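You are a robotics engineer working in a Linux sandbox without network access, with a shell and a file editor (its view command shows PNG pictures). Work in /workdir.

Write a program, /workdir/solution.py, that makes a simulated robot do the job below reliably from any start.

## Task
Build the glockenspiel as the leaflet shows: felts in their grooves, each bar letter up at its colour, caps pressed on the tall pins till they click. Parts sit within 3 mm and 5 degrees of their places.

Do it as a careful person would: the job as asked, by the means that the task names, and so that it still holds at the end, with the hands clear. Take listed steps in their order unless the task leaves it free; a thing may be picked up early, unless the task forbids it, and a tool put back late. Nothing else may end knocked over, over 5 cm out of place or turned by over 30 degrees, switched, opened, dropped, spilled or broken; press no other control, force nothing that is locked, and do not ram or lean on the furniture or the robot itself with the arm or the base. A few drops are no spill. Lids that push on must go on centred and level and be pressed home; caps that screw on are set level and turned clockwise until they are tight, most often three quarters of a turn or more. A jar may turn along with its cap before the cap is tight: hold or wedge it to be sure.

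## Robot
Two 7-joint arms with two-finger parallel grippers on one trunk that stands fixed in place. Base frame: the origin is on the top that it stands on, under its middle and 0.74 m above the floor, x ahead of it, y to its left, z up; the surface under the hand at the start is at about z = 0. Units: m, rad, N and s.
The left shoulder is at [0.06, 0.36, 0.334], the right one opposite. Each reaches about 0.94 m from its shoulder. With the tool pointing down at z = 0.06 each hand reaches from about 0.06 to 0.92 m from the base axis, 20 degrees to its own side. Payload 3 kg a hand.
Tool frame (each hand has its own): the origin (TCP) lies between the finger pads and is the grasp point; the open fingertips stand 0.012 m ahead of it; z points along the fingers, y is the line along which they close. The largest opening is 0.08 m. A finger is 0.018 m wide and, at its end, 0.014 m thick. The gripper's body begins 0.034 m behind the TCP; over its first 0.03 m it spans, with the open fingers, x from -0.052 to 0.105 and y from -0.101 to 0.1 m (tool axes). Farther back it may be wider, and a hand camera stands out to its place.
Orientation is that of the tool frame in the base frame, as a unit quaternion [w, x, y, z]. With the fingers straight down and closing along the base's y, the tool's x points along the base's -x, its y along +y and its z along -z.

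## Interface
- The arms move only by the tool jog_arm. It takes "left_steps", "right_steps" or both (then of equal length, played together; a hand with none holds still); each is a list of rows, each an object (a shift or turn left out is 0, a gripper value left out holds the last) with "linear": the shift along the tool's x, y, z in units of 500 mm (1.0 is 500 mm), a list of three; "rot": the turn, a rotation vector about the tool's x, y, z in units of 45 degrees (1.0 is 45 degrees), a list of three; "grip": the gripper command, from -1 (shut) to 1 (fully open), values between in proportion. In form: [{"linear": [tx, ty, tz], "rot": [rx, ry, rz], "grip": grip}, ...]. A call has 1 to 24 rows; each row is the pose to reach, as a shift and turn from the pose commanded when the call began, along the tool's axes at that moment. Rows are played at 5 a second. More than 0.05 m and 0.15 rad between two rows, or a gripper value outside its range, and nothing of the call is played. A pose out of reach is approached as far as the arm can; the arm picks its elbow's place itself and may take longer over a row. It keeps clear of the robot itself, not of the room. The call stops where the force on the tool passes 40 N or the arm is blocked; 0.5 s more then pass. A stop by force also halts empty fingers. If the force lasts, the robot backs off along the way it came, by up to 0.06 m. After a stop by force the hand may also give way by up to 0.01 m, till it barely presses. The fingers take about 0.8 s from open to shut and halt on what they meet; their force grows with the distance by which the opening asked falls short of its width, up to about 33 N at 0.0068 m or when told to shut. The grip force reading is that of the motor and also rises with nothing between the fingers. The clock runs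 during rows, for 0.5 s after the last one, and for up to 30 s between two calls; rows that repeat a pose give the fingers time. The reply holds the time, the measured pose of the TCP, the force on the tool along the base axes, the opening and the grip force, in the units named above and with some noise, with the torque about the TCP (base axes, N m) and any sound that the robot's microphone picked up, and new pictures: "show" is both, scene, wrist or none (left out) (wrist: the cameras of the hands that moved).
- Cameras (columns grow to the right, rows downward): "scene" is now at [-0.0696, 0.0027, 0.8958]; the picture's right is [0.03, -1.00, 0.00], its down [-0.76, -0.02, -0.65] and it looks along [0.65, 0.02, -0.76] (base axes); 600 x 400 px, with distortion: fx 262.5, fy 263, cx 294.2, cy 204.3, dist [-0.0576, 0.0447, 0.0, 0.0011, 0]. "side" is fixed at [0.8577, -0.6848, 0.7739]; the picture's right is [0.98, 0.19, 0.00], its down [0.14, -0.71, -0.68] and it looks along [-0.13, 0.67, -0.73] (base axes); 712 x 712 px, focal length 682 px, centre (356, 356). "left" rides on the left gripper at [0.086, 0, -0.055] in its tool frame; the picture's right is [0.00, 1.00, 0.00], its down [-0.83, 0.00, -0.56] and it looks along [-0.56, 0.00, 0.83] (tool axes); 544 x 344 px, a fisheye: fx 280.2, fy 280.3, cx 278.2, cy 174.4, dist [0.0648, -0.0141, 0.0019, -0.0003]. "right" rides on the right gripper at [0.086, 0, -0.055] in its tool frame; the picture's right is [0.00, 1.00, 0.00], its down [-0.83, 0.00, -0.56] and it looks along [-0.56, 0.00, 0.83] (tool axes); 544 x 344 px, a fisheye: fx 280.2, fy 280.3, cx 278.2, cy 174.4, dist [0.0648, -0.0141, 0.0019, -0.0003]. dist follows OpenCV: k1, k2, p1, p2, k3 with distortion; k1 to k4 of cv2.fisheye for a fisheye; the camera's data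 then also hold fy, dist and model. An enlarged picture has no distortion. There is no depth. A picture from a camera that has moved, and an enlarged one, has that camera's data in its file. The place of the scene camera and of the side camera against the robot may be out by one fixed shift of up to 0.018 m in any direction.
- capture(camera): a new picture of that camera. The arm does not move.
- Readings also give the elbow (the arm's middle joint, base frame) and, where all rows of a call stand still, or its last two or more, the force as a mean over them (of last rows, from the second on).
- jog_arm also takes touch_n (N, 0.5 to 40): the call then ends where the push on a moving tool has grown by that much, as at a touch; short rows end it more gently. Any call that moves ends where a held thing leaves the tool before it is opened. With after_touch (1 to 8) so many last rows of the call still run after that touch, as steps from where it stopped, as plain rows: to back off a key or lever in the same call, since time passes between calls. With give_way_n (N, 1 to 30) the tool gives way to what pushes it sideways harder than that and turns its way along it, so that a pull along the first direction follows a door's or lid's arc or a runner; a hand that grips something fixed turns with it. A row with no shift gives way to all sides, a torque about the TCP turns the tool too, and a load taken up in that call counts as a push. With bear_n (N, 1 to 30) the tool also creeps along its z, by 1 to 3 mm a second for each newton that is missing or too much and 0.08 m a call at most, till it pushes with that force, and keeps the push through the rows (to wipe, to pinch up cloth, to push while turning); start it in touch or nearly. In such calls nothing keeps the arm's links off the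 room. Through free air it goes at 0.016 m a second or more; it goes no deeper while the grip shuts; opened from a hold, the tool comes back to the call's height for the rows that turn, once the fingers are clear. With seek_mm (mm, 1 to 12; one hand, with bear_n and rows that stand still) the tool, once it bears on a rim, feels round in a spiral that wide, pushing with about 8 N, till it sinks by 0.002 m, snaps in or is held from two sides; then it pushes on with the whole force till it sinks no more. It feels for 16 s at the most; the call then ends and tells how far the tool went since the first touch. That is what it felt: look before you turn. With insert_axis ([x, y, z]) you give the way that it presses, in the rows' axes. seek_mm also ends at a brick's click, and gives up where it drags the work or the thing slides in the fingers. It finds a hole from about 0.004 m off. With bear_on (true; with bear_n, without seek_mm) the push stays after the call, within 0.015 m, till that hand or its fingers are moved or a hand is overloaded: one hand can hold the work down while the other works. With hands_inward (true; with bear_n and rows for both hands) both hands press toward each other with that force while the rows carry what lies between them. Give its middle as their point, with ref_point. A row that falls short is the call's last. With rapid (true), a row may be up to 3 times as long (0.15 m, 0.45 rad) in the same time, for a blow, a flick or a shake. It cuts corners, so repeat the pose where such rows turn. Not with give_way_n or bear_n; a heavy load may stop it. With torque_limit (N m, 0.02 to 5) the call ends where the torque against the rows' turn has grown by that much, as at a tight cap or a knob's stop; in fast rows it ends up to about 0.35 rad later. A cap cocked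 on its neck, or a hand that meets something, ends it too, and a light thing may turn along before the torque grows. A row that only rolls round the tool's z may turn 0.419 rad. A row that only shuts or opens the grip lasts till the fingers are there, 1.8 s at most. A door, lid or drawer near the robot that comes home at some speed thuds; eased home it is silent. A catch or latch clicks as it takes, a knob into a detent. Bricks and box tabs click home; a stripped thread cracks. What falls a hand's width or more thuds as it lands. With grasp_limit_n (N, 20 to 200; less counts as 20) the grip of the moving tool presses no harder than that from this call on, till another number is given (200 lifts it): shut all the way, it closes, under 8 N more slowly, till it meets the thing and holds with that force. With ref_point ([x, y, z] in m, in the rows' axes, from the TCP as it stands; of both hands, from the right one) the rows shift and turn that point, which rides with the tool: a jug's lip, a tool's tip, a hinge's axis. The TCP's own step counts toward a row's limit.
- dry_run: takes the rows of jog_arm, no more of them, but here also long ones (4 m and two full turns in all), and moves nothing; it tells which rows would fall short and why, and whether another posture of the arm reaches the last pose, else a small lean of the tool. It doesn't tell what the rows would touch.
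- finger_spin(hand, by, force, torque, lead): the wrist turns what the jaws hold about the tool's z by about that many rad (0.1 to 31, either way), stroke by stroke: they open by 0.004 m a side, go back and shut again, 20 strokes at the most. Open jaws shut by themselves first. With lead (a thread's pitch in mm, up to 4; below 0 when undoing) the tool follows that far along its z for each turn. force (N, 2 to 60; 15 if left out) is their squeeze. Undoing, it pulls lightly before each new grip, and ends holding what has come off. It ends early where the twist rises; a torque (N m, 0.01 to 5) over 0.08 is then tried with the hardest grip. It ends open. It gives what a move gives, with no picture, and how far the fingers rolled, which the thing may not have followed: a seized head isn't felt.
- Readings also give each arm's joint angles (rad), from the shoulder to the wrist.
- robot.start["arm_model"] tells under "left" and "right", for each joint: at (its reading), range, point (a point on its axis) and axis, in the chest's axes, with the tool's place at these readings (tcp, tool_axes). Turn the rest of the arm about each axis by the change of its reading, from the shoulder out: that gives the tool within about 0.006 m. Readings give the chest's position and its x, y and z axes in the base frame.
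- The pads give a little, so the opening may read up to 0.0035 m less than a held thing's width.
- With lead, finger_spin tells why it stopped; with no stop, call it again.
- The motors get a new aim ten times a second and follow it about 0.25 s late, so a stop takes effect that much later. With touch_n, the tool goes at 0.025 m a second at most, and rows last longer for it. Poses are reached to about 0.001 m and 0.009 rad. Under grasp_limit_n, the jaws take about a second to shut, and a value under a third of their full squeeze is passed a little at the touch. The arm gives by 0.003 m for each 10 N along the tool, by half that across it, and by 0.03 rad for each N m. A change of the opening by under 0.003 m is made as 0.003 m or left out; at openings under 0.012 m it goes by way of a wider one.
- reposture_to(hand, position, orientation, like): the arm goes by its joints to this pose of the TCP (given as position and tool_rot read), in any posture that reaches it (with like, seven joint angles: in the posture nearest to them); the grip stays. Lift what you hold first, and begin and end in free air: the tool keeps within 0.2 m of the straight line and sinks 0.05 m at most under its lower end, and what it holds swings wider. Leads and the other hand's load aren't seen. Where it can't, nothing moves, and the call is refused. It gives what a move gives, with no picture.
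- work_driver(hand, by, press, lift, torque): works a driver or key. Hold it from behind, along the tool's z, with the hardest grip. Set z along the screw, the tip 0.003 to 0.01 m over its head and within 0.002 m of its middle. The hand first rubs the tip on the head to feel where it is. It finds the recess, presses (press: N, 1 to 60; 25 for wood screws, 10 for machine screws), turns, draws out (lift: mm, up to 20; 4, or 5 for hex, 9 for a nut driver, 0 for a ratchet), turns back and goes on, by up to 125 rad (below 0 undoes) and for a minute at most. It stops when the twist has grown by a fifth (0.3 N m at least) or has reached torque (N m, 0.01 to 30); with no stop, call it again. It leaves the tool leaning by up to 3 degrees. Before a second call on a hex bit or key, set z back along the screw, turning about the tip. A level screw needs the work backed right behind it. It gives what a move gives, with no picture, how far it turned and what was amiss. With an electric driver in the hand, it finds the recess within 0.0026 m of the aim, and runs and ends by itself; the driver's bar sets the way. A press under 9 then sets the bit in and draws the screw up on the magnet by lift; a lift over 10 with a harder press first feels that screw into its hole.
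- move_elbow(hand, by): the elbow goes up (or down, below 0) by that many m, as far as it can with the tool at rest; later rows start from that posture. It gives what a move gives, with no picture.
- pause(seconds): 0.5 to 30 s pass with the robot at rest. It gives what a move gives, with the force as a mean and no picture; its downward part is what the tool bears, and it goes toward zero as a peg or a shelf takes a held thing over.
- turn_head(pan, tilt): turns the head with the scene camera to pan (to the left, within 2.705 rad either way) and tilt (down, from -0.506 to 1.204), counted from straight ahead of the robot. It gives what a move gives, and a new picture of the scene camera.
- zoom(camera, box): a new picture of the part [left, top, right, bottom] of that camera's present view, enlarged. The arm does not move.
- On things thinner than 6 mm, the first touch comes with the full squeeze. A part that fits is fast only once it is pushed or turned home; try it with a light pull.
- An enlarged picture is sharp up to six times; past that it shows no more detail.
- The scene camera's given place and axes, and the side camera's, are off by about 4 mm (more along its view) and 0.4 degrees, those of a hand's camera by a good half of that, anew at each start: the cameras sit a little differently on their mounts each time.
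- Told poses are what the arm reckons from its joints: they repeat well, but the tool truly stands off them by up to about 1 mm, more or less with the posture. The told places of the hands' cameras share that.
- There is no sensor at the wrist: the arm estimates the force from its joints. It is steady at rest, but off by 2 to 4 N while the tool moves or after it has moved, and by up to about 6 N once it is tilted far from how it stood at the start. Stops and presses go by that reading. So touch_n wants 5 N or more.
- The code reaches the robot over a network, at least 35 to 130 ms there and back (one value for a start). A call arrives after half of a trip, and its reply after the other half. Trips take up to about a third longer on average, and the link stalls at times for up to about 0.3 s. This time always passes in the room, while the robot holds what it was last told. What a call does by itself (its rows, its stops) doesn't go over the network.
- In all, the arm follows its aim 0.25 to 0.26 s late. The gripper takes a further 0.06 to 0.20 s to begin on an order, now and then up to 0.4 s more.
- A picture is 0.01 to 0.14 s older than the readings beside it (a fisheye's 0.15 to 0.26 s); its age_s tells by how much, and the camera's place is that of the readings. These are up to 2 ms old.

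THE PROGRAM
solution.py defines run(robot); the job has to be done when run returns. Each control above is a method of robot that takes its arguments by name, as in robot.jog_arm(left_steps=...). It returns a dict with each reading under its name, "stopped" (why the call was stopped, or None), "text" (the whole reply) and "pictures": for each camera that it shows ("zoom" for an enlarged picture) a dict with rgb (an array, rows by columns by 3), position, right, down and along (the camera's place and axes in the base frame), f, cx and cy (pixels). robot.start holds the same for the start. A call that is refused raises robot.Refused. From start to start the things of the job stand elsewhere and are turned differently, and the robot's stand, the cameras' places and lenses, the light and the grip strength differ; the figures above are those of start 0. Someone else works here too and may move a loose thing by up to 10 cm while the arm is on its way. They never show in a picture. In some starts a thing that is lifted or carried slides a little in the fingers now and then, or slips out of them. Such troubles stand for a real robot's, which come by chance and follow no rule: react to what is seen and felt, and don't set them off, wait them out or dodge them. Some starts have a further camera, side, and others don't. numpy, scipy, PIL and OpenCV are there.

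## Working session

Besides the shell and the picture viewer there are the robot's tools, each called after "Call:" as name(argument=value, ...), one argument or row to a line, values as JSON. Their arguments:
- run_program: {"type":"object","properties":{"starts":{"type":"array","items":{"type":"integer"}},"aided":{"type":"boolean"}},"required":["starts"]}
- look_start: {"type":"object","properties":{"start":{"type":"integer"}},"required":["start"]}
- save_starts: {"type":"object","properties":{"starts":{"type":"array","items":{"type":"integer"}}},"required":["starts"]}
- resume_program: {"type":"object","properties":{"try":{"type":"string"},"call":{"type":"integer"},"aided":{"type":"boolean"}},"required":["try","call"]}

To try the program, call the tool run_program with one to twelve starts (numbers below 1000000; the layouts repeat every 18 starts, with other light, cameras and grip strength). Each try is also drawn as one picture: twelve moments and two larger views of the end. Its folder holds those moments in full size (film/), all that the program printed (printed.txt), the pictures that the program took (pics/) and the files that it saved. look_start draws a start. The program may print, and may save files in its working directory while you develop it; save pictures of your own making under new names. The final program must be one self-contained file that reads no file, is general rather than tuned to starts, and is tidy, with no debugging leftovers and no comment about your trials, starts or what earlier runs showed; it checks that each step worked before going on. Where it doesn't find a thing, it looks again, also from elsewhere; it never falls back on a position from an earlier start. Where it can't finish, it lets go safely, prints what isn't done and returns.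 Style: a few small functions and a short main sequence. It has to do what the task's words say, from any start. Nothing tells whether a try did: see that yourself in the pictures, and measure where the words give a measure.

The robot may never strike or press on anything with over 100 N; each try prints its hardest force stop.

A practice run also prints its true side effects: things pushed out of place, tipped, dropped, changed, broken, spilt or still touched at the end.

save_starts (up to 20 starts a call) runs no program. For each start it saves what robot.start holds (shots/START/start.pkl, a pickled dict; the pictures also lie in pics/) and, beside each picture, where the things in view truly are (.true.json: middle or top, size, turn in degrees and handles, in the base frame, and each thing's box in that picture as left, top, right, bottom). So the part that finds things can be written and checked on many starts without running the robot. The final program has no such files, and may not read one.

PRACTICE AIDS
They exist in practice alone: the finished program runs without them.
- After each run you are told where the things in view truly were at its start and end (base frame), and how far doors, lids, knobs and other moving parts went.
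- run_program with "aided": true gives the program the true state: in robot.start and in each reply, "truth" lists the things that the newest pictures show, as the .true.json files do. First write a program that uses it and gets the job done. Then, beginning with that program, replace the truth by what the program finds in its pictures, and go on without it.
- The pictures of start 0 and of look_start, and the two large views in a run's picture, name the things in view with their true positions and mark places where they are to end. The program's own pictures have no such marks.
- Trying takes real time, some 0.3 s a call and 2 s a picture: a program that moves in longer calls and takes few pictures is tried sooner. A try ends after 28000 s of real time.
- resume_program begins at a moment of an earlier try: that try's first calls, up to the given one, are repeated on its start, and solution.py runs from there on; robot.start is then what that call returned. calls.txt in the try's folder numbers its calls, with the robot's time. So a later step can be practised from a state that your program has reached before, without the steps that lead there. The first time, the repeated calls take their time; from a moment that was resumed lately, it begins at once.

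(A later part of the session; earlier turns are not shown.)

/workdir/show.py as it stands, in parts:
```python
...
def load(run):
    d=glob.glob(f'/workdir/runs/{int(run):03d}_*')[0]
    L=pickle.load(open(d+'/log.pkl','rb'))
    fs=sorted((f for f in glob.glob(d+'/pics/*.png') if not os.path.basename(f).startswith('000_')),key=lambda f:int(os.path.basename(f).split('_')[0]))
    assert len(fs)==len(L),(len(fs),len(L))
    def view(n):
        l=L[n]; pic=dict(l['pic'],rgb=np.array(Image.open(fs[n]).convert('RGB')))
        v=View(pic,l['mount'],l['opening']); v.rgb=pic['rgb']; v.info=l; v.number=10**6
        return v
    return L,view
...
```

```bash
cd /workdir && cat p3_job.py
```

```text
# ---------------------------------------------------------------- looking for things

def find_frame(arm):
    for x, y in ((0.58, 0.04), (0.66, 0.15), (0.52, -0.05)):
        arm.travel(pose_at((x, y * arm.side, 0.28), pitch=12), opening=0.08)
        view = arm.look()
        frame, score, _ = fit([view], frame_outline, spot_frame(view), (0.01, 0.01, 0, 0, 0, 3), (0.008, 0.006, 0.004, 0.002))
        mark([view], 'frame', frame, score)  #D
        if score > 0.48:
            return frame
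    raise Stuck("the frame was not found")


def calibrate(arm):
    """Looks at the frame from several sides to learn its exact pose and how the camera sits."""
    frame, views = find_frame(arm), []
    for x, y, z, yaw, pitch in ((0, 0, 0.13, 0, 25), (0, -0.03, 0.09, -90, 0), (0, 0.03, 0.09, 90, 0),
                                (0.02, -0.08, 0.09, 0, 0), (0.02, 0.08, 0.09, 0, 0)):
        arm.travel(arm.leaned(frame @ pose_at((x, y * arm.side, z), yaw * arm.side, pitch)))
        views.append(arm.look(NEAR_BOX))
    frame, score, change = fit(views, frame_outline, frame, (0.005, 0.005, 0.0005, 0, 0, 2),
                               (0.005, 0.005, 0.003, 0.002, 0.001, 0.0006), (0.003,) * 3 + (0.4,) * 3)
    mark(views, 'frame', frame, score); say('mount', fd(change))  #D
    if score < 0.4:
        raise Stuck("the frame could not be measured")
    arm.frame, arm.mount = frame, nudged(arm.mount, change)


def locate(arm, part):
    """Looks for a part from one viewpoint after another. Returns the arm that has it in view, and its pose."""
    for x, y in (part.viewpoint, (0.0, 0.25), (0.1, 0.3), (0.05, 0.05)):
        for eye in (arm, arm.other):
            eye.travel(eye.leaned(eye.frame @ pose_at((x, y * eye.side, 0.22), pitch=8)), opening=0.08)
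            view = eye.look()
            guesses = [pose for pose in part.spot(view, eye.frame)
                       if place(inv(eye.frame), pose[:3, 3])[1] * eye.side > -0.15]
            for guess in guesses[:3]:
                pose = part.measure(eye, guess, view)
                if pose is not None:
                    return eye, pose
    raise Stuck(f"{part.name} was not found")


def lengthwise(pose):
    """The pose of a long thing, turned end for end if its x points to the right or back to the robot."""
    return pose if pose[0, 0] + pose[1, 0] > 0 else pose @ pose_at(yaw=180)


def is_near(pose, seat, limits):
    """Whether a long thing is off its seat by less than the limits (m, degrees) on all six counts."""
    change = difference(lengthwise(seat), lengthwise(pose))
    say('  off seat', fd(change))  #D
    return np.all(np.abs(np.r_[change[:3], np.degrees(change[3:])]) < limits)


# ---------------------------------------------------------------- handling things

def check_hold(arm, width):
    if not width - 0.004 < arm.opening < width + 0.002:
        raise Missed(f"the fingers are {arm.opening * 1000:.0f} mm apart, not {width * 1000:.0f}")


def grasp(arm, hand):
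    """Comes down to the pose, feeling for anything in the way, and shuts the fingers."""
    if not arm.go(hand, step=0.005, rest=1, touch_n=7):
        if arm.pose[2, 3] > hand[2, 3] + 0.005:
            raise Missed("the fingers met something on the way down")
        arm.go(raised(arm.pose, 0.001))
    arm.grip(0)


def put_down(arm, hand, opening):
    arm.travel(raised(hand, 0.012), rest=0)
    arm.go(hand, step=0.004, rest=1, touch_n=6)
    arm.grip(opening)


# ---------------------------------------------------------------- the parts
# Each part can spot itself in a wide view, measure its pose from close by, tell whether it is
# home, and make one move toward home, which returns the pose where it should lie afterwards.

class Felt:
    viewpoint, hold = (0.06, 0.02), pose_at((-0.072, 0, 0.012))

    def __init__(self, side, laid=None):
        self.name, self.laid = "the near felt" if side < 0 else "the far felt", laid
        self.seat = pose_at((side * GROOVE_X, 0, FELT[2] / 2), 90 + side * GROOVE_SLANT)

    def spot(self, view, frame):
        felts = [felt for felt in spot_felts(view, frame)
                 if self.laid is None or not is_near(felt, frame @ self.laid.seat, (0.02, 0.007, 0.01, 9, 9, 2))]
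        return sorted(felts, key=lambda felt: norm(felt[:2, 3] - frame[:2, 3]))

    def measure(self, arm, guess, across=None):
        """Looks across the felt, unless that has been done, and then along it."""
        guess = lengthwise(guess)
        if across is None:
            arm.travel(arm.leaned(raised(guess @ pose_at(yaw=-90), 0.13)), opening=0.08)
            across = arm.look()
        arm.travel(arm.leaned(raised(guess @ self.hold, 0.06)), opening=0.026)
        views = [arm.look(NEAR_BOX), across]
        felt, score, _ = fit(views, felt_outline, guess, (0.005, 0.005, 0.003, 0, 1, 2), (0.006, 0.004, 0.002, 0.001))
        mark(views, 'felt', felt, score)  #D
        return felt if score > 0.4 else None

    def is_home(self, arm, felt):
        return is_near(felt, raised(arm.frame @ self.seat, -0.001), (0.004, 0.0015, 0.0025, 5, 0.65, 0.7))

    def in_hand(self, arm, guess):
        check_hold(arm, FELT[1])
        view = arm.look(NEAR_BOX)
        felt, score, _ = fit([view], lambda eye: felt_outline(eye, arm.opening + 0.0003), view.hand @ guess,
                             (0.005, 0.0003, 0.001, 0, 1, 0.3), (0.006, 0.004, 0.002, 0.001, 0.0006))
        mark([view], 'felt', felt, score); say('  in hand', inv(view.hand) @ felt)  #D
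        if score < 0.4:
            raise Missed("it does not lie in the fingers as it should")
        return inv(view.hand) @ felt

    def tuck(self, arm, held):
        """Dips one lower edge into the groove, slides it into the groove's corner and rolls it upright."""
        foot = pose_at((0, 0, -FELT[2] / 2))
        seat = arm.frame @ self.seat @ foot
        above, dipped, *path = (seat @ pose_at(np.array(mm) / 1000, roll=roll) @ inv(held @ foot) for *mm, roll in (
            (2.2, 2.2, 14, 8), (2.2, 2.2, 2.8, 8), (-2.2, -2.0, 2.8, 8), (-1.5, -1.0, 0.5, 3), (0, 0, -2, 0)))
        arm.go(above, dipped, step=0.003, rest=1, touch_n=7)
        if arm.pose[2, 3] < dipped[2, 3] + 0.0035:
            arm.go(*path, step=0.0015, rest=2)
        say('  depth', 1000 * (arm.pose[2, 3] - path[-1][2, 3]))  #D
        return arm.pose[2, 3] < path[-1][2, 3] + 0.003

    def move(self, arm, felt):
        seat, held, hand = arm.frame @ self.seat, inv(self.hold), arm.leaned(felt @ self.hold)
        grasp(arm, hand)
        for _ in range(3):
            arm.travel(raised(seat @ inv(held), 0.02))
            held = self.in_hand(arm, held)
            if self.tuck(arm, held):
                arm.go(seat @ inv(held))
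                arm.grip(0.018)
                return seat
        put_down(arm, hand, 0.018)
        return felt


class Bar:
    viewpoint, hold = (-0.01, RACK_Y), pose_at((0, 0, 0.0093))

    def __init__(self, note):
        self.name, self.note, self.outline = f"bar {NOTES[note]}", note, bar_outline(note)
        self.seat = pose_at((0, NOTE_Y[note], FELT[2] + BARS[note][2] / 2))

    def spot(self, view, frame):
        return spot_bars(view, frame, self.note)

    def measure(self, arm, guess, _=None):
        """Looks along the bar and makes sure by its holes, length and colour that it is this one."""
        guess = lengthwise(guess)
        arm.travel(arm.leaned(raised(guess @ self.hold, 0.055)), opening=0.04)
        view = arm.look(NEAR_BOX)
        fits = [fit([view], bar_outline(note), guess, (0.005, 0.005, 0.004, 1, 1, 2), (0.005, 0.003, 0.001, 0.0006))
                for note in range(8)]
        scores = [score * hue_match(view, pose, note) for note, (pose, score, _) in enumerate(fits)]
        mark([view], f'bar{self.note}', fits[self.note][0], scores[self.note]); say('  scores', np.round(scores, 2))  #D
        return fits[self.note][0] if scores[self.note] > max(0.35, 0.95 * max(scores)) else None

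    def is_home(self, arm, bar):
        return is_near(bar, arm.frame @ self.seat, (0.002, 0.002, 0.0025, 4, 2.5, 3))

    def in_hand(self, arm, guess):
        check_hold(arm, BARS[self.note][1])
        view = arm.look(NEAR_BOX)
        bar, score, _ = fit([view], self.outline, view.hand @ guess, (0.004, 0.0005, 0.002, 1, 2, 1), (0.005, 0.003, 0.001, 0.0006))
        mark([view], f'bar{self.note}', bar, score); say('  in hand', inv(view.hand) @ bar)  #D
        if score < 0.4:
            raise Missed("it does not lie in the fingers as it should")
        return inv(view.hand) @ bar

    def move(self, arm, bar):
        """Lowers the bar over its pins until the fingertips are just above its neighbour."""
        seat, held, hand = arm.frame @ self.seat, inv(self.hold), arm.leaned(bar @ self.hold)
        grasp(arm, hand)
        for _ in range(3):
            arm.travel(raised(seat @ inv(held), 0.026))
            held = self.in_hand(arm, held)
            above = raised(seat @ inv(held), 0.024)
            low = raised(above, seat[2, 3] + BARS[self.note][2] / 2 + FINGERTIP + 0.0005 - above[2, 3])
            arm.go(above, above, low, step=0.003, rest=1, touch_n=6)
            if arm.pose[2, 3] < low[2, 3] + 0.002:
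                arm.grip(0.03)
                return seat
        put_down(arm, hand, 0.034)
        return bar


def foot_of(cap):
    """The level pose under a cap, with x toward its closed end if it lies on its side."""
    lying = abs(cap[2, 2]) < 0.7
    return pose_at(cap[:3, 3] - (0, 0, CAP_RADIUS if lying else CAP_HEIGHT / 2), heading(cap[:3, 2]) if lying else 0)


def clutter(view, cap, points):
    """The share of the points that show neither the tray, the table nor this cap."""
    log = view.sample(view.project(points)[None])[0]
    odd = (log @ (-1, 0, 1) > 0.5) | (log @ (1, -1, 0) > 0.65) | (log.max(axis=1) < np.median(view.log.max(axis=2)) - 0.9)
    rays = points - view.camera[:3, 3]
    passes = norm(np.cross(cap[:3, 3] - view.camera[:3, 3], rays), axis=1) / norm(rays, axis=1)
    return np.mean(odd & (passes > 0.012))


def plan_cap_grasp(arm, view, cap, failed):
    """The hand's pose and opening that take the cap most squarely and touch nothing else."""
    foot, lying, plans = foot_of(cap), abs(cap[2, 2]) < 0.7, []
    for turn in range(0, 360, 15):
        sin, cos = np.abs([np.sin(np.radians(turn)), np.cos(np.radians(turn))])
        opening = 0.007 + (2 * CAP_RADIUS * cos + CAP_HEIGHT * sin if lying else 2 * CAP_RADIUS)
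        out = np.linspace(CAP_RADIUS, opening / 2 + FINGER_THICKNESS + 0.001, 8)
        tips = np.array([(x, y, -FINGERTIP) for x in np.linspace(-0.01, 0.01, 7) for y in np.r_[out, -out]])
        for shift in (0, -0.003, 0.003, -0.006, 0.006):
            hand = arm.leaned(foot @ pose_at(yaw=turn) @ pose_at((shift, 0, 0.013 if lying else 0.0175)))
            points = place(hand, tips)
            lift = max(0, np.max(np.maximum(ground(arm.frame, points), foot[2, 3]) + 0.0008 - points[:, 2]))
            points[:, 2] = foot[2, 3] + CAP_RADIUS
            cost = (lift / 0.001 + 25 * clutter(view, cap, points) + abs(shift) / 0.004 + abs(angles(hand)[0]) / 200
                    + lying * (abs(wrap(turn, 90)) / 10 + sin / 2)
                    + sum(4 for yaw in failed if abs(wrap(angles(hand)[0] - yaw, 180)) < 25))
            if arm.can_turn_to(hand) and arm.can_turn_to(bench(arm) @ inv(foot) @ hand):
                plans.append((cost, raised(hand, lift), opening))
    say('  plan', *[(round(c, 2), fmt(h)) for c, h, o in sorted(plans, key=lambda plan: plan[0])[:1]])  #D
    return min(plans, key=lambda plan: plan[0])[1:]


def bench(arm):
    """The place between the emptied rails where this arm stands caps up."""
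    return arm.frame @ pose_at((0, RACK_Y * arm.side, TRAY_TOP))


class Cap:
    viewpoint = (0.1, 0.3)

    def __init__(self, note):
        self.name, self.view, self.failed = f"the cap of {NOTES[note]}", None, []
        self.over = pose_at((-PIN_X[note], NOTE_Y[note], TALL_PIN + CAP_HEIGHT / 2))
        self.seat = raised(self.over, -0.011)

    def spot(self, view, frame):
        return spot_caps(view, frame)

    def measure(self, arm, guess, _=None):
        """Fits every way that a cap can lie or stand to the dark spot nearest to the guess."""
        x, y, _ = place(inv(arm.frame), guess[:3, 3])
        behind_step = x > TRAY[1] - 0.012 and abs(y) < TRAY[3]
        arm.travel(arm.leaned(pose_at(guess[:3, 3] + (0, 0, 0.06), -90 * arm.side if behind_step else 0)), opening=0.04)
        self.view = view = arm.look(CAP_BOX)
        if norm(guess[:3, 3] - (arm.frame @ self.seat)[:3, 3]) < 0.001:
            cap, score, _ = fit([view], cap_outline, guess, (0.0002, 0.0002, 0.004, 0, 0, 0), (0.004, 0.002, 0.001, 0.0005))
            mark([view], 'cap', cap, score)  #D
            return cap if score > 0.45 else None
        spots = sorted(spot_caps(view, arm.frame), key=lambda spot: norm(spot[:3, 3] - guess[:3, 3]))
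        if not spots:
            return None
        fits = []
        for level in arm.frame[2, 3] + np.array([TRAY_TOP, TABLE_TOP]):
            for yaw, pitch in [(yaw, 90) for yaw in range(0, 360, 30)] + [(0, 0), (0, 180)]:
                start = along_ray(view, pose_at(spots[0][:3, 3], yaw, pitch), level + (CAP_RADIUS if pitch == 90 else CAP_HEIGHT / 2))
                spread = (0.0005, 0.003, 0.003, 20, 1, 0) if pitch == 90 else (0.003, 0.003, 0.0005, 0, 0, 0)
                fits.append(fit([view], cap_outline, start, spread, (0.003, 0.002, 0.001, 0.0005))[:2])
        cap, score = max(fits, key=lambda pair: pair[1])
        mark([view], 'cap', cap, score); say('  local', np.round(place(inv(arm.frame), cap[:3, 3]) * 1000, 1), 'axis', round(heading(cap[:3, 2])), round(cap[2, 2], 2), 'next', round(max(s for p, s in fits if p[:3, 2] @ cap[:3, 2] < 0.7), 2))  #D
        return cap if score > 0.45 else None

    def is_home(self, arm, cap):
        say('  cap off', np.round(1000 * place(inv(arm.frame @ self.seat), cap[:3, 3]), 1))  #D
        return norm(cap[:3, 3] - (arm.frame @ self.seat)[:3, 3]) < 0.01

    def tip(self, arm, cap):
        """Gives a cap at the bench most of a quarter turn, closed end upward, and lets it settle."""
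        hand = foot_of(cap) @ pose_at((0.0045, 0, 0.0157), pitch=45)
        tipped = bench(arm) @ pose_at((0, 0, 0.0172), pitch=-30)
        arm.go(raised(hand, 0.05), raised(hand, 0.015), opening=0.022, rest=1)
        grasp(arm, hand)
        arm.go(raised(hand, 0.015), raised(tipped, 0.012), step=0.01)
        check_hold(arm, 2 * CAP_RADIUS)
        arm.go(tipped, step=0.003, rest=1, touch_n=6)
        arm.grip(0.022)

    def press(self, arm, held):
        """Sets the held cap on its pin and presses it home."""
        over = arm.frame @ self.over
        arm.travel(raised(over @ inv(held), 0.004))
        check_hold(arm, 2 * CAP_RADIUS)
        view = arm.look(NEAR_BOX)
        cap, score, _ = fit([view], cap_outline, view.hand @ held, (0.002, 0.0003, 0.002, 0, 2, 0), (0.003, 0.002, 0.001, 0.0005))
        mark([view], 'cap', cap, score); say('  in hand', inv(view.hand) @ cap, held)  #D
        arm.go(raised(over @ inv(held), -0.013), step=0.002, rest=2, touch_n=6)
        say('  depth', 1000 * place(inv(over), (arm.pose @ held)[:3, 3]))  #D
        arm.play([arm.pose] * 10, bear_n=30, seek_mm=3)
        say('  depth', 1000 * place(inv(over), (arm.pose @ held)[:3, 3]))  #D
        arm.grip(0.02)

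    def move(self, arm, cap):
        """Presses a standing cap on; tips one that lies ready at the bench; brings any other there."""
        foot = foot_of(cap)
        if cap[2, 2] < 0.7 and norm(foot[:3, 3] - bench(arm)[:3, 3]) < 0.02 and abs(angles(foot)[0]) < 20:
            self.tip(arm, cap)
            return raised(bench(arm), CAP_RADIUS)
        hand, opening = plan_cap_grasp(arm, self.view, cap, self.failed)
        self.failed.append(angles(hand)[0])
        arm.go(raised(hand, 0.05), raised(hand, 0.022), opening=opening, rest=1)
        grasp(arm, hand)
        if arm.opening < 0.008:
            raise Missed("the fingers shut on nothing")
        self.failed.clear()
        if cap[2, 2] > 0.7 and hand[2, 2] > 0.9999 and norm(hand[:2, 3] - cap[:2, 3]) < 0.001:
            self.press(arm, pose_at((0, 0, cap[2, 3] - hand[2, 3])))
            return arm.frame @ self.seat
        put_down(arm, raised(bench(arm) @ inv(foot) @ hand, 0.0005), opening)
        return raised(bench(arm), CAP_RADIUS)


# ---------------------------------------------------------------- the job

def install(arm, part):
    """Finds, measures and moves a part until it is seen to be home."""
    expected = None
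    say('=====', part.name)  #D
    for _ in range(7):
        try:
            pose = None if expected is None else part.measure(arm, expected)
            if pose is None:
                arm, pose = locate(arm, part)
            if part.is_home(arm, pose):
                return
            expected = part.move(arm, pose)
        except Missed as miss:
            print(f"{part.name}: {miss}; looking again")
            say('MISSED', miss)  #D
            expected = None
            arm.grip(min(0.08, arm.opening + 0.008))
    raise Stuck(f"{part.name} could not be fitted")


def run(robot):
    left, right = Arm(robot, "left"), Arm(robot, "right")
    left.other, right.other = right, left
    near_felt = Felt(-1)
    steps = [(right, near_felt), (right, Felt(1, near_felt))]
    steps += [(right if note < 4 else left, Bar(note)) for note in range(8)]
    steps += [(right if note < 4 else left, Cap(note)) for note in reversed(range(8))]
    try:
        calibrate(left)
        calibrate(right)
        while steps:
            install(*steps[0])
            steps.pop(0)
    except (Stuck, Missed) as trouble:
        print(f"Stopped: {trouble}. Not done: {', '.join(part.name for _, part in steps)}.")
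    left.park()
    right.park()
```

```bash
cd /workdir; grep -n "=====" runs/008_start3/trace.txt; wc -l runs/008_start3/trace.txt; ls runs/008_start3
```

```text
41:===== the near felt
71:===== the far felt
150:===== bar low C
187:===== bar D
224:===== bar E
261:===== bar F
298:===== bar G
336:===== bar A
373:===== bar B
410:===== bar high C
447:===== the cap of high C
523:===== the cap of B
674 runs/008_start3/trace.txt
calls.txt
film
film.png
log.pkl
pics
printed.txt
solution.py
trace.txt
```

```bash
cd /workdir && sed -n 447,600p runs/008_start3/trace.txt | cut -c1-330
```

```text
===== the cap of high C
   . 360 l (696.6 309.0 257.1 | -0.22 7.91 0.10) err [0.54 -0.21 -0.36 | 0.12 -0.09 -0.12] w 0.0799 F [0.1, 0.2, 0.6]  
   view 60 left
 fit cap [60] (803.4 426.3 14.5 | -171.41 60.04 177.01) 0.59
 fit cap [60] (832.2 300.7 14.8 | -112.21 60.61 -152.89) 0.82
 fit cap [60] (808.0 284.0 15.1 | 41.71 60.64 -8.49) 0.61
 fit cap [60] (808.2 237.7 15.8 | 75.96 73.96 89.50) 0.64
 fit cap [60] (841.9 37.3 14.7 | -155.70 85.39 -155.45) 0.44
   . 364.7 l (831.3 300.9 74.8 | -89.84 0.00 -0.16) err [-0.14 -0.87 0.01 | -0.16 0.00 0.16] w 0.0401 F [-0.5, 0.1, -0.1]  
   view 61 left
 fit cap [61] (837.9 307.1 14.3 | 98.09 62.55 26.39) 0.62
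 fit cap [61] (818.1 291.7 15.2 | -1.42 11.91 -15.15) 0.30
 fit cap [61] (817.0 291.7 14.4 | 113.75 62.89 5.50) 0.44
 fit cap [61] (816.2 250.1 17.2 | 76.89 82.92 5.87) 0.37
 fit cap [61] (843.0 337.9 15.8 | -7.75 -8.80 -4.72) 0.27
 fit cap [61] (837.6 300.2 5.9 | 59.32 89.94 -179.32) 0.76
  local [241.4 291.2 -31.7] axis -121 -0 next 0.49
  cap off [275.4 165.2 -61.7]
  plan (np.float64(0.97), '(837.6 300.2 12.3 | 58.64 0.00 0.00)')
   . 371.6 l (837.5 300.1 33.6 | 58.67 0.06 -0.10) err [-0.14 0.00 -0.76 | -0.10 0.06 0.02] w 0.0211 F [0.6, 0.7, -0.3]  
   . 372.4 l (837.6 300.1 33.9 | 58.67 0.06 -0.10) err [-0.09 -0.08 -0.46 | -0.10 0.06 0.02] w 0.0211 F [0.7, 0.6, 0.1]  
   . 374.2 l (837.5 300.5 12.4 | 58.67 0.06 -0.10) err [0.20 0.21 0.04 | -0.10 0.06 0.02] w 0.0211 F [-0.8, 0.0, 0.8] {'touch_n': 7} 
   . 375.4 l (837.5 300.5 12.5 | 58.67 0.06 -0.10) err [-0.00 -0.00 0.10 | 0.00 -0.00 0.00] w 0.0116 F [-0.9, 0.0, 0.9]  
   . 376.8 l (838.2 300.1 99.7 | 58.67 0.16 -0.04) err [0.02 -0.81 0.13 | 0.06 0.10 0.00] w 0.0116 F [-0.1, -0.3, 0.0]  
   . 381.3 l (676.4 299.9 100.0 | -100.30 0.47 -0.20) err [-80.26 -0.64 62.48 | -0.50 0.25 79.80] w 0.0116 F [0.2, -0.1, -0.4]  
   . 384.5 l (595.9 300.2 37.8 | 179.89 -0.00 -0.11) err [0.24 -0.80 0.28 | -0.11 -0.00 -0.02] w 0.0116 F [1.0, -0.9, 1.2]  
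   . 386.1 l (596.3 298.8 25.7 | 180.00 0.00 -0.11) err [-0.16 0.60 0.18 | -0.11 -0.00 0.10] w 0.0116 F [-0.3, -0.5, -0.2] {'touch_n': 6} 
   . 387.3 l (596.3 298.9 25.7 | 180.00 0.00 -0.11) err [0.00 -0.10 -0.00 | -0.00 0.00 0.00] w 0.0214 F [-0.5, -0.4, -0.2]  
   . 388.5 l (596.3 300.0 100.3 | 180.00 0.00 -0.11) err [0.00 -1.10 0.73 | -0.00 0.00 -0.00] w 0.0214 F [-0.5, -1.8, 0.1]  
   . 393.1 l (596.8 298.9 99.5 | -23.43 0.07 -0.25) err [0.66 -0.50 20.94 | -0.23 0.12 -23.43] w 0.0405 F [-0.4, 0.5, -0.4]  
   . 395.3 l (596.1 298.8 77.9 | -0.34 0.23 0.23) err [-0.04 -0.60 -0.66 | 0.23 0.23 -0.34] w 0.0405 F [-1.4, -0.3, 0.5]  
   view 62 left
 fit cap [62] (606.4 265.5 13.4 | -103.19 76.11 -101.21) 0.20
 fit cap [62] (589.3 264.6 15.6 | -135.80 83.46 158.07) 0.14
 fit cap [62] (591.9 334.0 14.5 | -125.29 83.85 168.34) 0.13
 fit cap [62] (602.0 299.3 12.5 | 2.77 -7.70 -2.17) 0.26
 fit cap [62] (587.3 300.2 15.4 | 76.53 80.30 12.25) 0.13
 fit cap [62] (596.4 299.6 18.0 | 179.50 89.77 -179.50) 0.77
  local [  0.3 290.2 -19.6] axis -1 -0 next 0.58
  cap off [ 34.3 164.2 -49.6]
   . 398.2 l (601.4 299.5 42.1 | -0.90 44.92 -0.37) err [0.00 0.07 0.64 | -0.45 -0.08 0.08] w 0.0224 F [0.0, -1.6, 1.0]  
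   . 399.8 l (600.7 299.3 26.3 | -1.22 44.92 -0.26) err [0.08 -0.14 -0.41 | -0.11 -0.08 -0.15] w 0.0224 F [-0.3, -1.1, 3.1] {'touch_n': 7} 
   . 401 l (600.8 299.4 26.4 | -1.22 44.92 -0.26) err [-0.00 0.10 0.14 | -0.00 0.00 0.00] w 0.0116 F [0.5, -0.6, 1.6]  
   . 404.9 l (595.6 300.8 39.7 | -0.55 -30.02 0.26) err [-1.00 1.49 -0.58 | 0.04 -0.02 -0.39] w 0.0116 F [-0.4, 1.0, 1.0]  
   . 407.3 l (596.8 297.6 30.2 | -0.07 -29.91 0.26) err [1.30 -1.70 0.98 | 0.27 0.09 0.03] w 0.0116 F [-0.9, 0.9, -0.5] {'touch_n': 6} 
   . 408.5 l (596.6 297.6 29.8 | -0.07 -29.91 0.26) err [-0.37 -0.00 -0.25 | -0.00 0.00 -0.00] w 0.0224 F [-0.3, 1.2, -0.6]  
   . 409.7 l (597.0 297.7 99.8 | -0.07 -29.91 0.26) err [0.50 0.10 0.06 | 0.00 -0.00 0.00] w 0.0224 F [0.4, 1.3, -0.1]  
   . 412.4 l (595.4 299.7 77.9 | 0.00 -0.23 -0.34) err [-0.77 0.40 -0.60 | -0.34 -0.23 0.00] w 0.0405 F [-1.4, 0.1, 0.8]  
   view 63 left
 fit cap [63] (604.2 265.1 12.9 | 12.09 0.41 -16.74) 0.24
 fit cap [63] (606.5 297.2 13.2 | 5.26 6.08 1.36) 0.34
 fit cap [63] (589.7 334.7 14.2 | 24.89 87.20 -76.71) 0.17
 fit cap [63] (588.6 264.0 15.8 | 78.34 83.43 -31.03) 0.18
 fit cap [63] (592.5 298.7 14.9 | 5.75 2.00 1.14) 0.09
 fit cap [63] (601.4 297.4 19.4 | 0.00 0.00 0.00) 0.77
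  local [  5.2 288.1 -18.2] axis 0 1 next 0.6
  cap off [ 39.2 162.1 -48.2]
  plan (np.float64(0.82), '(601.4 297.4 28.4 | 30.00 0.00 0.00)')
   . 416.5 l (601.3 297.2 50.2 | 30.02 0.36 -0.02) err [-0.15 -0.18 -0.15 | -0.02 0.36 0.02] w 0.0214 F [-0.1, 0.5, 0.4]  
   . 418.3 l (601.5 298.0 28.6 | 30.02 -0.20 0.30) err [0.42 0.41 0.25 | 0.30 -0.20 0.02] w 0.0214 F [-0.6, 0.9, 0.5] {'touch_n': 7} 
   . 419.5 l (601.5 298.0 28.7 | 30.02 -0.20 0.30) err [0.00 0.00 0.10 | -0.00 0.00 -0.00] w 0.0112 F [-0.4, 0.6, 0.8]  
   . 420.7 l (601.4 297.8 99.5 | 30.02 -0.23 0.41) err [-0.19 -0.12 -0.02 | 0.11 -0.03 -0.00] w 0.0112 F [-0.9, -0.7, -0.2]  
   . 423.3 l (561.3 135.5 92.1 | 0.00 -0.23 -0.11) err [-0.52 0.11 0.58 | -0.11 -0.23 0.10] w 0.0112 F [0.0, 0.4, 1.0]  
   view 64 left
 fit cap [64] (564.0 135.5 80.5 | -0.10 -1.17 -0.08) 0.66
  in hand (2.5 -0.0 -11.5 | 0.00 -1.02 -0.00) (0.0 0.0 -9.0 | 0.00 0.00 0.00)
   . 425 l (561.4 135.8 87.3 | 0.00 -0.11 -0.11) err [-0.41 0.36 12.78 | -0.11 -0.11 0.10] w 0.0126 F [1.1, -0.5, 0.0] {'touch_n': 6} !! stopped in row 5 (left hand): the force on the tool changed by as much as was asked; the commanded pose now lies on the row's line, as far along as the tool got
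  depth [-0.39473955  0.33969982 -0.21533391]
   . 431.8 l (561.8 134.7 78.3 | -0.34 -0.92 0.00) err [0.38 -1.08 -9.00 | 0.11 -0.80 -0.34] w 0.0133 F [-0.4, -0.1, -1.2] {'bear_n': 30, 'seek_mm': 3} !! the left tool went since the first touch: [-0.0009, 0.0001, -0.0012] / heard: snap / stopped in row 10 (left hand): it sank and bears again, or is held from two sides; the com
  depth [ 0.13312465 -0.74181921 -9.21421799]
   . 433.2 l (561.7 134.7 79.5 | -0.23 -0.92 0.00) err [-0.08 -0.00 1.20 | 0.00 -0.00 0.11] w 0.0201 F [-0.2, 0.3, 0.4]  
   . 434 l (561.4 134.4 98.6 | -0.23 -0.92 0.00) err [-0.31 -0.30 -0.91 | 0.00 -0.00 0.00] w 0.0201 F [0.2, -0.4, -0.3]  
   . 435.8 l (562.5 135.0 128.2 | -0.23 -0.00 -0.11) err [0.69 -0.44 0.68 | -0.11 0.00 -0.23] w 0.0401 F [0.3, 0.2, -0.2]  
   view 65 left
 fit cap [65] (561.9 134.8 68.4 | -0.10 0.00 0.00) 0.91
  cap off [ 0.  -0.6  0.9]
===== the cap of B
   . 438.9 l (695.3 310.5 257.2 | -0.12 7.80 -0.01) err [-0.81 1.32 -0.48 | -0.01 -0.20 -0.02] w 0.0799 F [0.4, 0.8, 0.5]  
   view 66 left
 fit cap [66] (803.3 426.3 14.6 | -167.89 59.69 -179.97) 0.54
 fit cap [66] (808.2 284.4 15.1 | 42.40 53.15 -0.79) 0.66
 fit cap [66] (808.4 237.5 16.0 | 95.34 73.08 111.73) 0.66
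 fit cap [66] (841.1 38.0 14.4 | -45.70 77.98 -51.79) 0.53
   . 443.6 l (808.4 237.9 75.9 | -89.68 0.16 -0.32) err [-0.35 0.04 -0.09 | -0.32 0.16 0.32] w 0.0401 F [0.3, 0.3, 0.8]  
   view 67 left
 fit cap [67] (815.8 242.0 15.3 | -2.59 16.77 -24.62) 0.53
 fit cap [67] (816.4 286.0 13.8 | -5.08 11.70 -2.60) 0.43
 fit cap [67] (816.2 235.9 6.2 | -26.09 89.12 -3.91) 0.68
  local [220.2 226.9 -31.4] axis -22 0.02 next 0.52
  cap off [256.2 136.9 -61.4]
  plan (np.float64(1.79), '(821.8 233.6 12.3 | -22.18 0.00 0.00)')
   . 448.5 l (821.5 233.2 34.2 | -22.15 -0.07 -0.34) err [-0.17 -0.45 -0.16 | -0.34 -0.07 0.03] w 0.0211 F [-0.3, 1.5, -0.1]  
   . 450.3 l (822.1 234.2 12.0 | -22.26 -0.09 0.13) err [0.01 0.71 -0.36 | 0.13 -0.09 -0.08] w 0.0211 F [-0.3, -0.6, 0.5] {'touch_n': 7} 
   . 451.5 l (821.9 234.4 12.7 | -22.26 -0.09 0.13) err [-0.26 0.11 0.70 | 0.00 -0.00 0.00] w 0.0116 F [-0.4, -0.5, 0.1]  
   . 452.9 l (821.9 234.0 99.2 | -22.26 -0.09 0.13) err [0.15 -0.37 -0.36 | 0.00 -0.00 -0.00] w 0.0116 F [-0.2, -0.7, -0.1]  
   . 455.3 l (602.2 299.3 37.3 | -0.34 -0.00 -0.11) err [0.02 0.00 0.06 | -0.11 -0.00 -0.24] w 0.0116 F [-1.0, -0.1, 1.0]  
   . 456.8 l (602.6 299.1 25.3 | 0.23 0.00 -0.11) err [0.42 -0.20 0.06 | -0.11 -0.00 0.33] w 0.0116 F [-0.7, -0.4, 1.0] {'touch_n': 6} 
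   . 458 l (602.6 299.0 25.3 | 0.23 -0.00 0.46) err [-0.00 -0.10 -0.00 | 0.57 -0.00 -0.00] w 0.0218 F [-0.2, -0.1, 0.4]  
   . 459.2 l (601.6 299.5 99.5 | 0.11 -0.00 0.46) err [-1.00 0.50 -0.06 | 0.00 -0.00 -0.11] w 0.0218 F [-0.2, -0.5, -0.2]  
   . 461 l (597.1 299.5 79.1 | 0.23 -0.11 -0.00) err [0.92 0.19 0.54 | 0.00 -0.11 0.23] w 0.0394 F [-0.7, -0.7, 0.3]  
   view 68 left
 fit cap [68] (608.8 265.0 13.5 | -4.00 -15.65 -14.16) 0.15
 fit cap [68] (592.9 334.2 15.3 | 4.59 -3.56 6.08) 0.14
 fit cap [68] (590.1 262.3 15.5 | 60.59 84.94 -1.79) 0.13
 fit cap [68] (601.8 295.0 12.6 | -2.74 -9.99 -3.11) 0.22
 fit cap [68] (590.1 298.0 16.2 | 121.69 84.63 34.43) 0.13
 fit cap [68] (593.6 303.7 14.4 | 27.06 81.22 -1.85) 0.12
 fit cap [68] (596.1 295.4 18.1 | 179.85 89.73 -179.85) 0.72
  local [  0.  286.  -19.5] axis 0 -0 next 0.63
  cap off [ 36.  196.  -49.5]
   . 464 l (600.5 294.3 41.5 | -0.75 45.18 -0.31) err [0.09 -1.03 -0.24 | 0.00 0.18 -0.31] w 0.0218 F [0.3, -1.3, 1.4]  
   . 465.4 l (600.4 296.4 26.7 | -0.75 45.03 -0.31) err [-0.13 1.07 -0.18 | 0.00 0.03 -0.31] w 0.0218 F [0.2, -0.6, 2.5] {'touch_n': 7} 
   . 466.6 l (600.4 296.3 26.8 | -0.74 44.56 -0.30) err [-0.07 -0.10 0.07 | 0.00 -0.47 0.00] w 0.0116 F [-0.2, -0.7, 2.3]  
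   . 470.5 l (596.1 299.5 39.8 | -0.07 -29.66 0.25) err [-0.45 0.17 -0.77 | 0.27 0.34 0.03] w 0.0116 F [-0.7, 0.6, 1.4]  
   . 472.9 l (595.8 298.4 29.5 | 0.16 -30.16 -0.16) err [0.14 -0.93 0.86 | -0.03 -0.16 0.23] w 0.0116 F [-0.4, 1.7, 0.7] {'touch_n': 6} 
   . 474.1 l (595.8 298.4 29.4 | 0.03 -30.16 -0.13) err [-0.05 0.00 -0.09 | -0.03 0.00 -0.11] w 0.0214 F [-0.4, 1.8, 0.8]  
   . 475.3 l (596.3 299.3 99.6 | 0.16 -30.16 -0.16) err [0.49 0.90 -0.15 | 0.03 -0.00 0.11] w 0.0214 F [-0.4, 1.6, 0.1]  
   . 478 l (595.7 298.7 78.3 | 0.00 0.00 0.11) err [-0.41 -0.63 -0.19 | 0.11 0.00 0.00] w 0.0394 F [0.2, 0.4, 0.0]  
   view 69 left
 fit cap [69] (606.3 265.4 14.1 | -118.18 73.53 150.65) 0.20
 fit cap [69] (588.6 264.7 15.5 | 1.36 79.73 -88.01) 0.17
 fit cap [69] (610.1 298.4 14.5 | -175.45 79.40 -174.83) 0.18
 fit cap [69] (590.7 335.5 15.0 | 85.08 87.25 16.99) 0.17
 fit cap [69] (592.9 300.6 15.2 | -35.85 82.18 159.92) 0.09
 fit cap [69] (610.9 263.8 6.5 | 0.05 89.95 -0.05) 0.54
  local [ 14.8 254.5 -31. ] axis 0 0 next 0.52
  cap off [ 50.8 164.5 -61. ]
  plan (np.float64(17.18), '(610.9 269.8 24.3 | -89.90 0.00 0.00)')
   . 483.7 l (610.8 269.7 46.4 | -90.00 0.24 -0.08) err [0.12 -0.12 0.09 | -0.08 0.24 -0.10] w 0.0235 F [-0.2, -0.5, -0.5]  
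   . 485.5 l (610.9 270.0 24.0 | -90.00 -0.24 -0.08) err [-0.18 -0.02 -0.31 | -0.08 -0.24 -0.10] w 0.0235 F [0.2, -0.8, 0.7] {'touch_n': 7} 
   . 486.9 l (610.9 270.0 24.0 | -90.00 -0.41 -0.08) err [0.00 0.00 0.00 | 0.00 -0.16 -0.00] w 0 F [0.2, -0.7, 0.6]  
MISSED the fingers shut on nothing
   . 488.1 l (610.9 270.0 24.0 | -90.00 -0.32 0.00) err [-0.00 -0.00 -0.00 | 0.08 0.08 -0.00] w 0.0082 F [0.2, -0.5, 0.7]  
   . 489.4 l (611.5 270.4 99.7 | -90.00 -0.32 0.00) err [-0.40 0.60 0.19 | -0.00 0.00 -0.00] w 0.0082 F [0.2, 1.0, -0.6]  
   . 493.6 l (695.9 308.4 257.5 | 0.02 8.02 0.35) err [-0.30 -0.75 -0.05 | 0.33 0.02 0.12] w 0.0799 F [0.0, -1.1, -0.5]  
   view 70 left
 fit cap [70] (804.8 427.5 15.1 | -143.47 59.15 170.67) 0.60
 fit cap [70] (807.3 283.4 14.8 | 33.42 73.78 -5.18) 0.53
 fit cap [70] (599.8 298.0 14.8 | 150.06 73.19 143.14) 0.53
 fit cap [70] (842.3 35.1 14.3 | -133.03 82.28 -133.81) 0.50
   . 496.9 l (805.1 426.9 73.9 | -0.23 -0.00 -0.23) err [0.32 -0.57 -1.20 | -0.23 0.00 -0.23] w 0.0401 F [-0.7, 0.6, 0.1]  
   view 71 left
 fit cap [71] (803.0 430.3 14.8 | -77.67 83.11 -150.80) 0.57
 fit cap [71] (810.0 431.4 6.3 | 85.61 89.61 4.39) 0.69
  local [213.6 422.4 -31.3] axis 81 0.01 next 0.56
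  cap off [249.6 332.4 -61.3]
  plan (np.float64(2.99), '(810.0 431.4 12.3 | 6.22 0.00 0.00)')
   . 500.2 l (810.0 431.0 34.6 | 6.19 -0.10 -0.23) err [-0.03 -0.36 0.26 | -0.23 -0.10 -0.03] w 0.0269 F [-0.7, -0.3, 0.0]  
   . 501.9 l (810.4 431.5 20.8 | 6.19 -0.23 -0.01) err [0.42 0.09 8.46 | -0.01 -0.23 -0.03] w 0.0269 F [0.8, 0.0, 1.9] {'touch_n': 7} !! stopped in row 5 (left hand): the force on the tool changed by as much as was asked; the commanded pose now lies on the row's line, as far along as the tool got
MISSED the fingers met something on the way down
   . 503.1 l (810.1 431.3 20.8 | 6.19 -0.23 -0.01) err [-0.32 -0.17 0.00 | 0.00 0.00 0.00] w 0.035 F [0.1, -0.1, 1.2]  
   . 504.5 l (810.0 431.5 98.7 | 6.19 0.34 0.02) err [-0.08 0.21 -0.84 | 0.03 0.57 0.00] w 0.035 F [0.1, 0.0, 0.3]  
   . 507.3 l (696.5 308.0 257.2 | 0.24 7.91 0.13) err [0.39 -1.16 -0.29 | 0.08 -0.09 0.33] w 0.0799 F [-0.3, 0.4, 0.1]  
   view 72 left
```

```bash
cd /workdir && python3 - <<'E'
s=open('show.py').read()
s=s.replace("""    d=glob.glob(f'/workdir/runs/{int(run):03d}_*')[0]
""","""    r,_,st=str(run).partition('_')
    d=sorted(glob.glob(f'/workdir/runs/{int(r):03d}_*'+(f'start{st}' if st else '')))[0]
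""")
open('show.py','w').write(s)
E
python3 show.py 8_3 4 0.6 61 62 63 64 65 67 68 69 71 73 75 77 ; grep -n "heard" runs/008_start3/trace.txt | cut -c1-700
```

```text
515:   . 431.8 l (561.8 134.7 78.3 | -0.34 -0.92 0.00) err [0.38 -1.08 -9.00 | 0.11 -0.80 -0.34] w 0.0133 F [-0.4, -0.1, -1.2] {'bear_n': 30, 'seek_mm': 3} !! the left tool went since the first touch: [-0.0009, 0.0001, -0.0012] / heard: snap / stopped in row 10 (left hand): it sank and bears again, or is held from two sides; the commanded pose is now the measured one
```

View /workdir/tmp/m1.png

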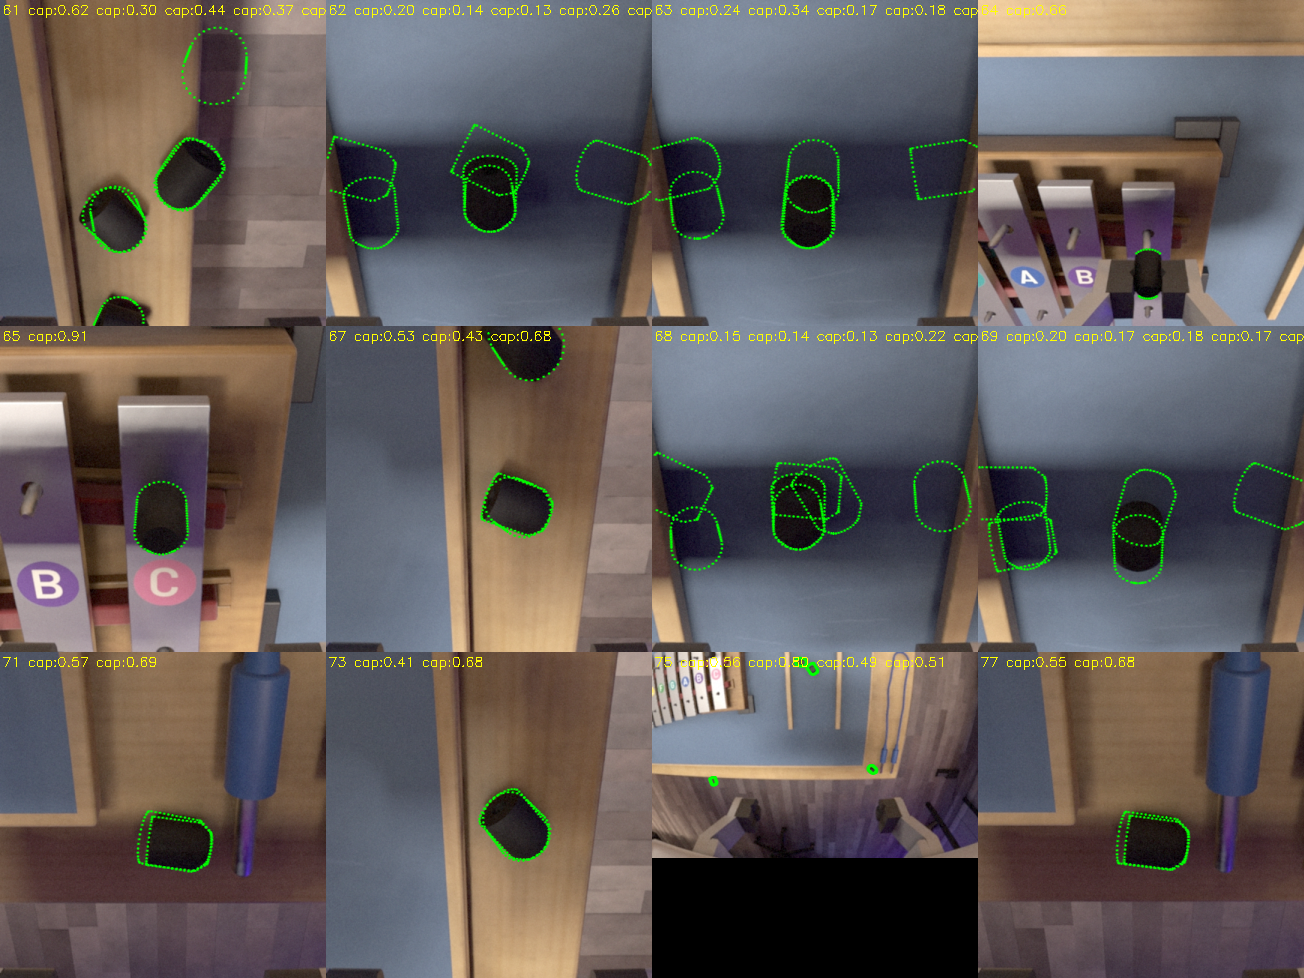

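```bash
cd /workdir && cat off.py; cat t4.py; cat runs/008_start3/printed.txt | cut -c1-200 | tail -8; sed -n 600,674p runs/008_start3/trace.txt | grep -v "^   \. \|fit cap" | cut -c1-160
```

```text
import sys,glob,pickle,os,json
from PIL import Image
exec(open('/workdir/p1_base.py').read()+open('/workdir/dbg.py').read()+open('/workdir/p2_find.py').read())
from show import montage
def shot(s,name):
    st=pickle.load(open(f'/workdir/shots/{s}/start.pkl','rb'))
    pic=st['pictures'][name]
    v=View(pic,np.eye(4),0.08); v.rgb=pic['rgb']; v.number=10**6
    th={}
    for f in glob.glob(f'/workdir/shots/{s}/pics/*.true.json'):
        for t in json.load(open(f))['things']: th[(t['name'],tuple(t['centre']))]=t
    th=list(th.values())
    d=[t for t in th if t['name'].startswith('d chime')][0]
    frame=pose_at((d['centre'][0]+0.075,d['centre'][1]+0.29,0.038))
    return v,frame,th
def top(v,frame,z,mid=(0.06,0),size=(0.5,1.1),pixel=0.001):
    log,seen,P=v.from_above(frame@pose_at((*mid,z-0.038)),size,pixel)
    im=(255*np.clip((np.exp(log)-6)/255,0,1)**0.8*seen[...,None]).astype(np.uint8)
    return im[::-1,::-1].copy()
from off import *
from show import draw
import time
ims=[]
for s in range(18):
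    for cam in ('left','right'):
        v,f,th=shot(s,cam)
        NOTE.clear(); t0=time.time(); r=spot_caps(v,f); t1=time.time()-t0
        sc=sorted([float(l.split()[-1]) for l in NOTE])[::-1]
        caps=[np.array(t['centre']) for t in th if 'cap' in t['name']]
        tags=''
        for p,k in zip(r,sc):
            d=min(norm(p[:2,3]-c[:2]) for c in caps); l=place(inv(f),p[:3,3])
            if (l[1]>0)!=(cam=='left') and abs(l[1])>0.05: continue
            tags+=f" Y{k:.2f}({d*1000:.0f})" if d<0.016 else f" [{l[0]:.2f},{l[1]:.2f}]{k:.2f}"
        miss=[np.round(place(inv(f),c),3)[:2] for c in caps if (c[1]>0)==(cam=='left') and v.sees(c[None],10)[0] and not any(norm(p[:2,3]-c[:2])<0.016 for p in r)]
        NOTE.clear(); t0=time.time(); fe=spot_felts(v,f); t2=time.time()-t0
        F=[np.array(t['centre']) for t in th if 'felt' in t['name']]
        print(s,cam,tags,'MISS' if miss else '',miss or '',' felts',[int(1000*min(norm(p[:2,3]-c[:2]) for c in F)) for p in fe])
print(t1,t2)
the far felt: the fingers met something on the way down; looking again
the far felt: the fingers met something on the way down; looking again
the cap of B: the fingers shut on nothing; looking again
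the cap of B: the fingers met something on the way down; looking again
the cap of B: the fingers shut on nothing; looking again
Stopped: the cap of B could not be fitted. Not done: the cap of B, the cap of A, the cap of G, the cap of F, the cap of E, the cap of D, the cap of low C.
   view 72 left
   view 73 left
  local [220.  274.6 -31.6] axis -53 -0 next 0.48
  cap off [256.  184.6 -61.6]
  plan (np.float64(5.23), '(821.7 281.3 12.3 | -22.86 0.00 0.00)')
   view 74 left
   view 75 left
   view 76 left
   view 77 left
  local [213.6 422.2 -31.3] axis 82 0.01 next 0.53
  cap off [249.6 332.2 -61.3]
  plan (np.float64(0.49), '(809.9 431.2 12.3 | 81.56 0.00 0.00)')
   view 78 left
  local [  6.6 258.1 -19. ] axis -72 -0 next 0.52
  cap off [ 42.6 168.1 -49. ]
  plan (np.float64(6.02), '(602.4 273.5 24.6 | -87.06 0.00 0.00)')
MISSED the fingers shut on nothing
```

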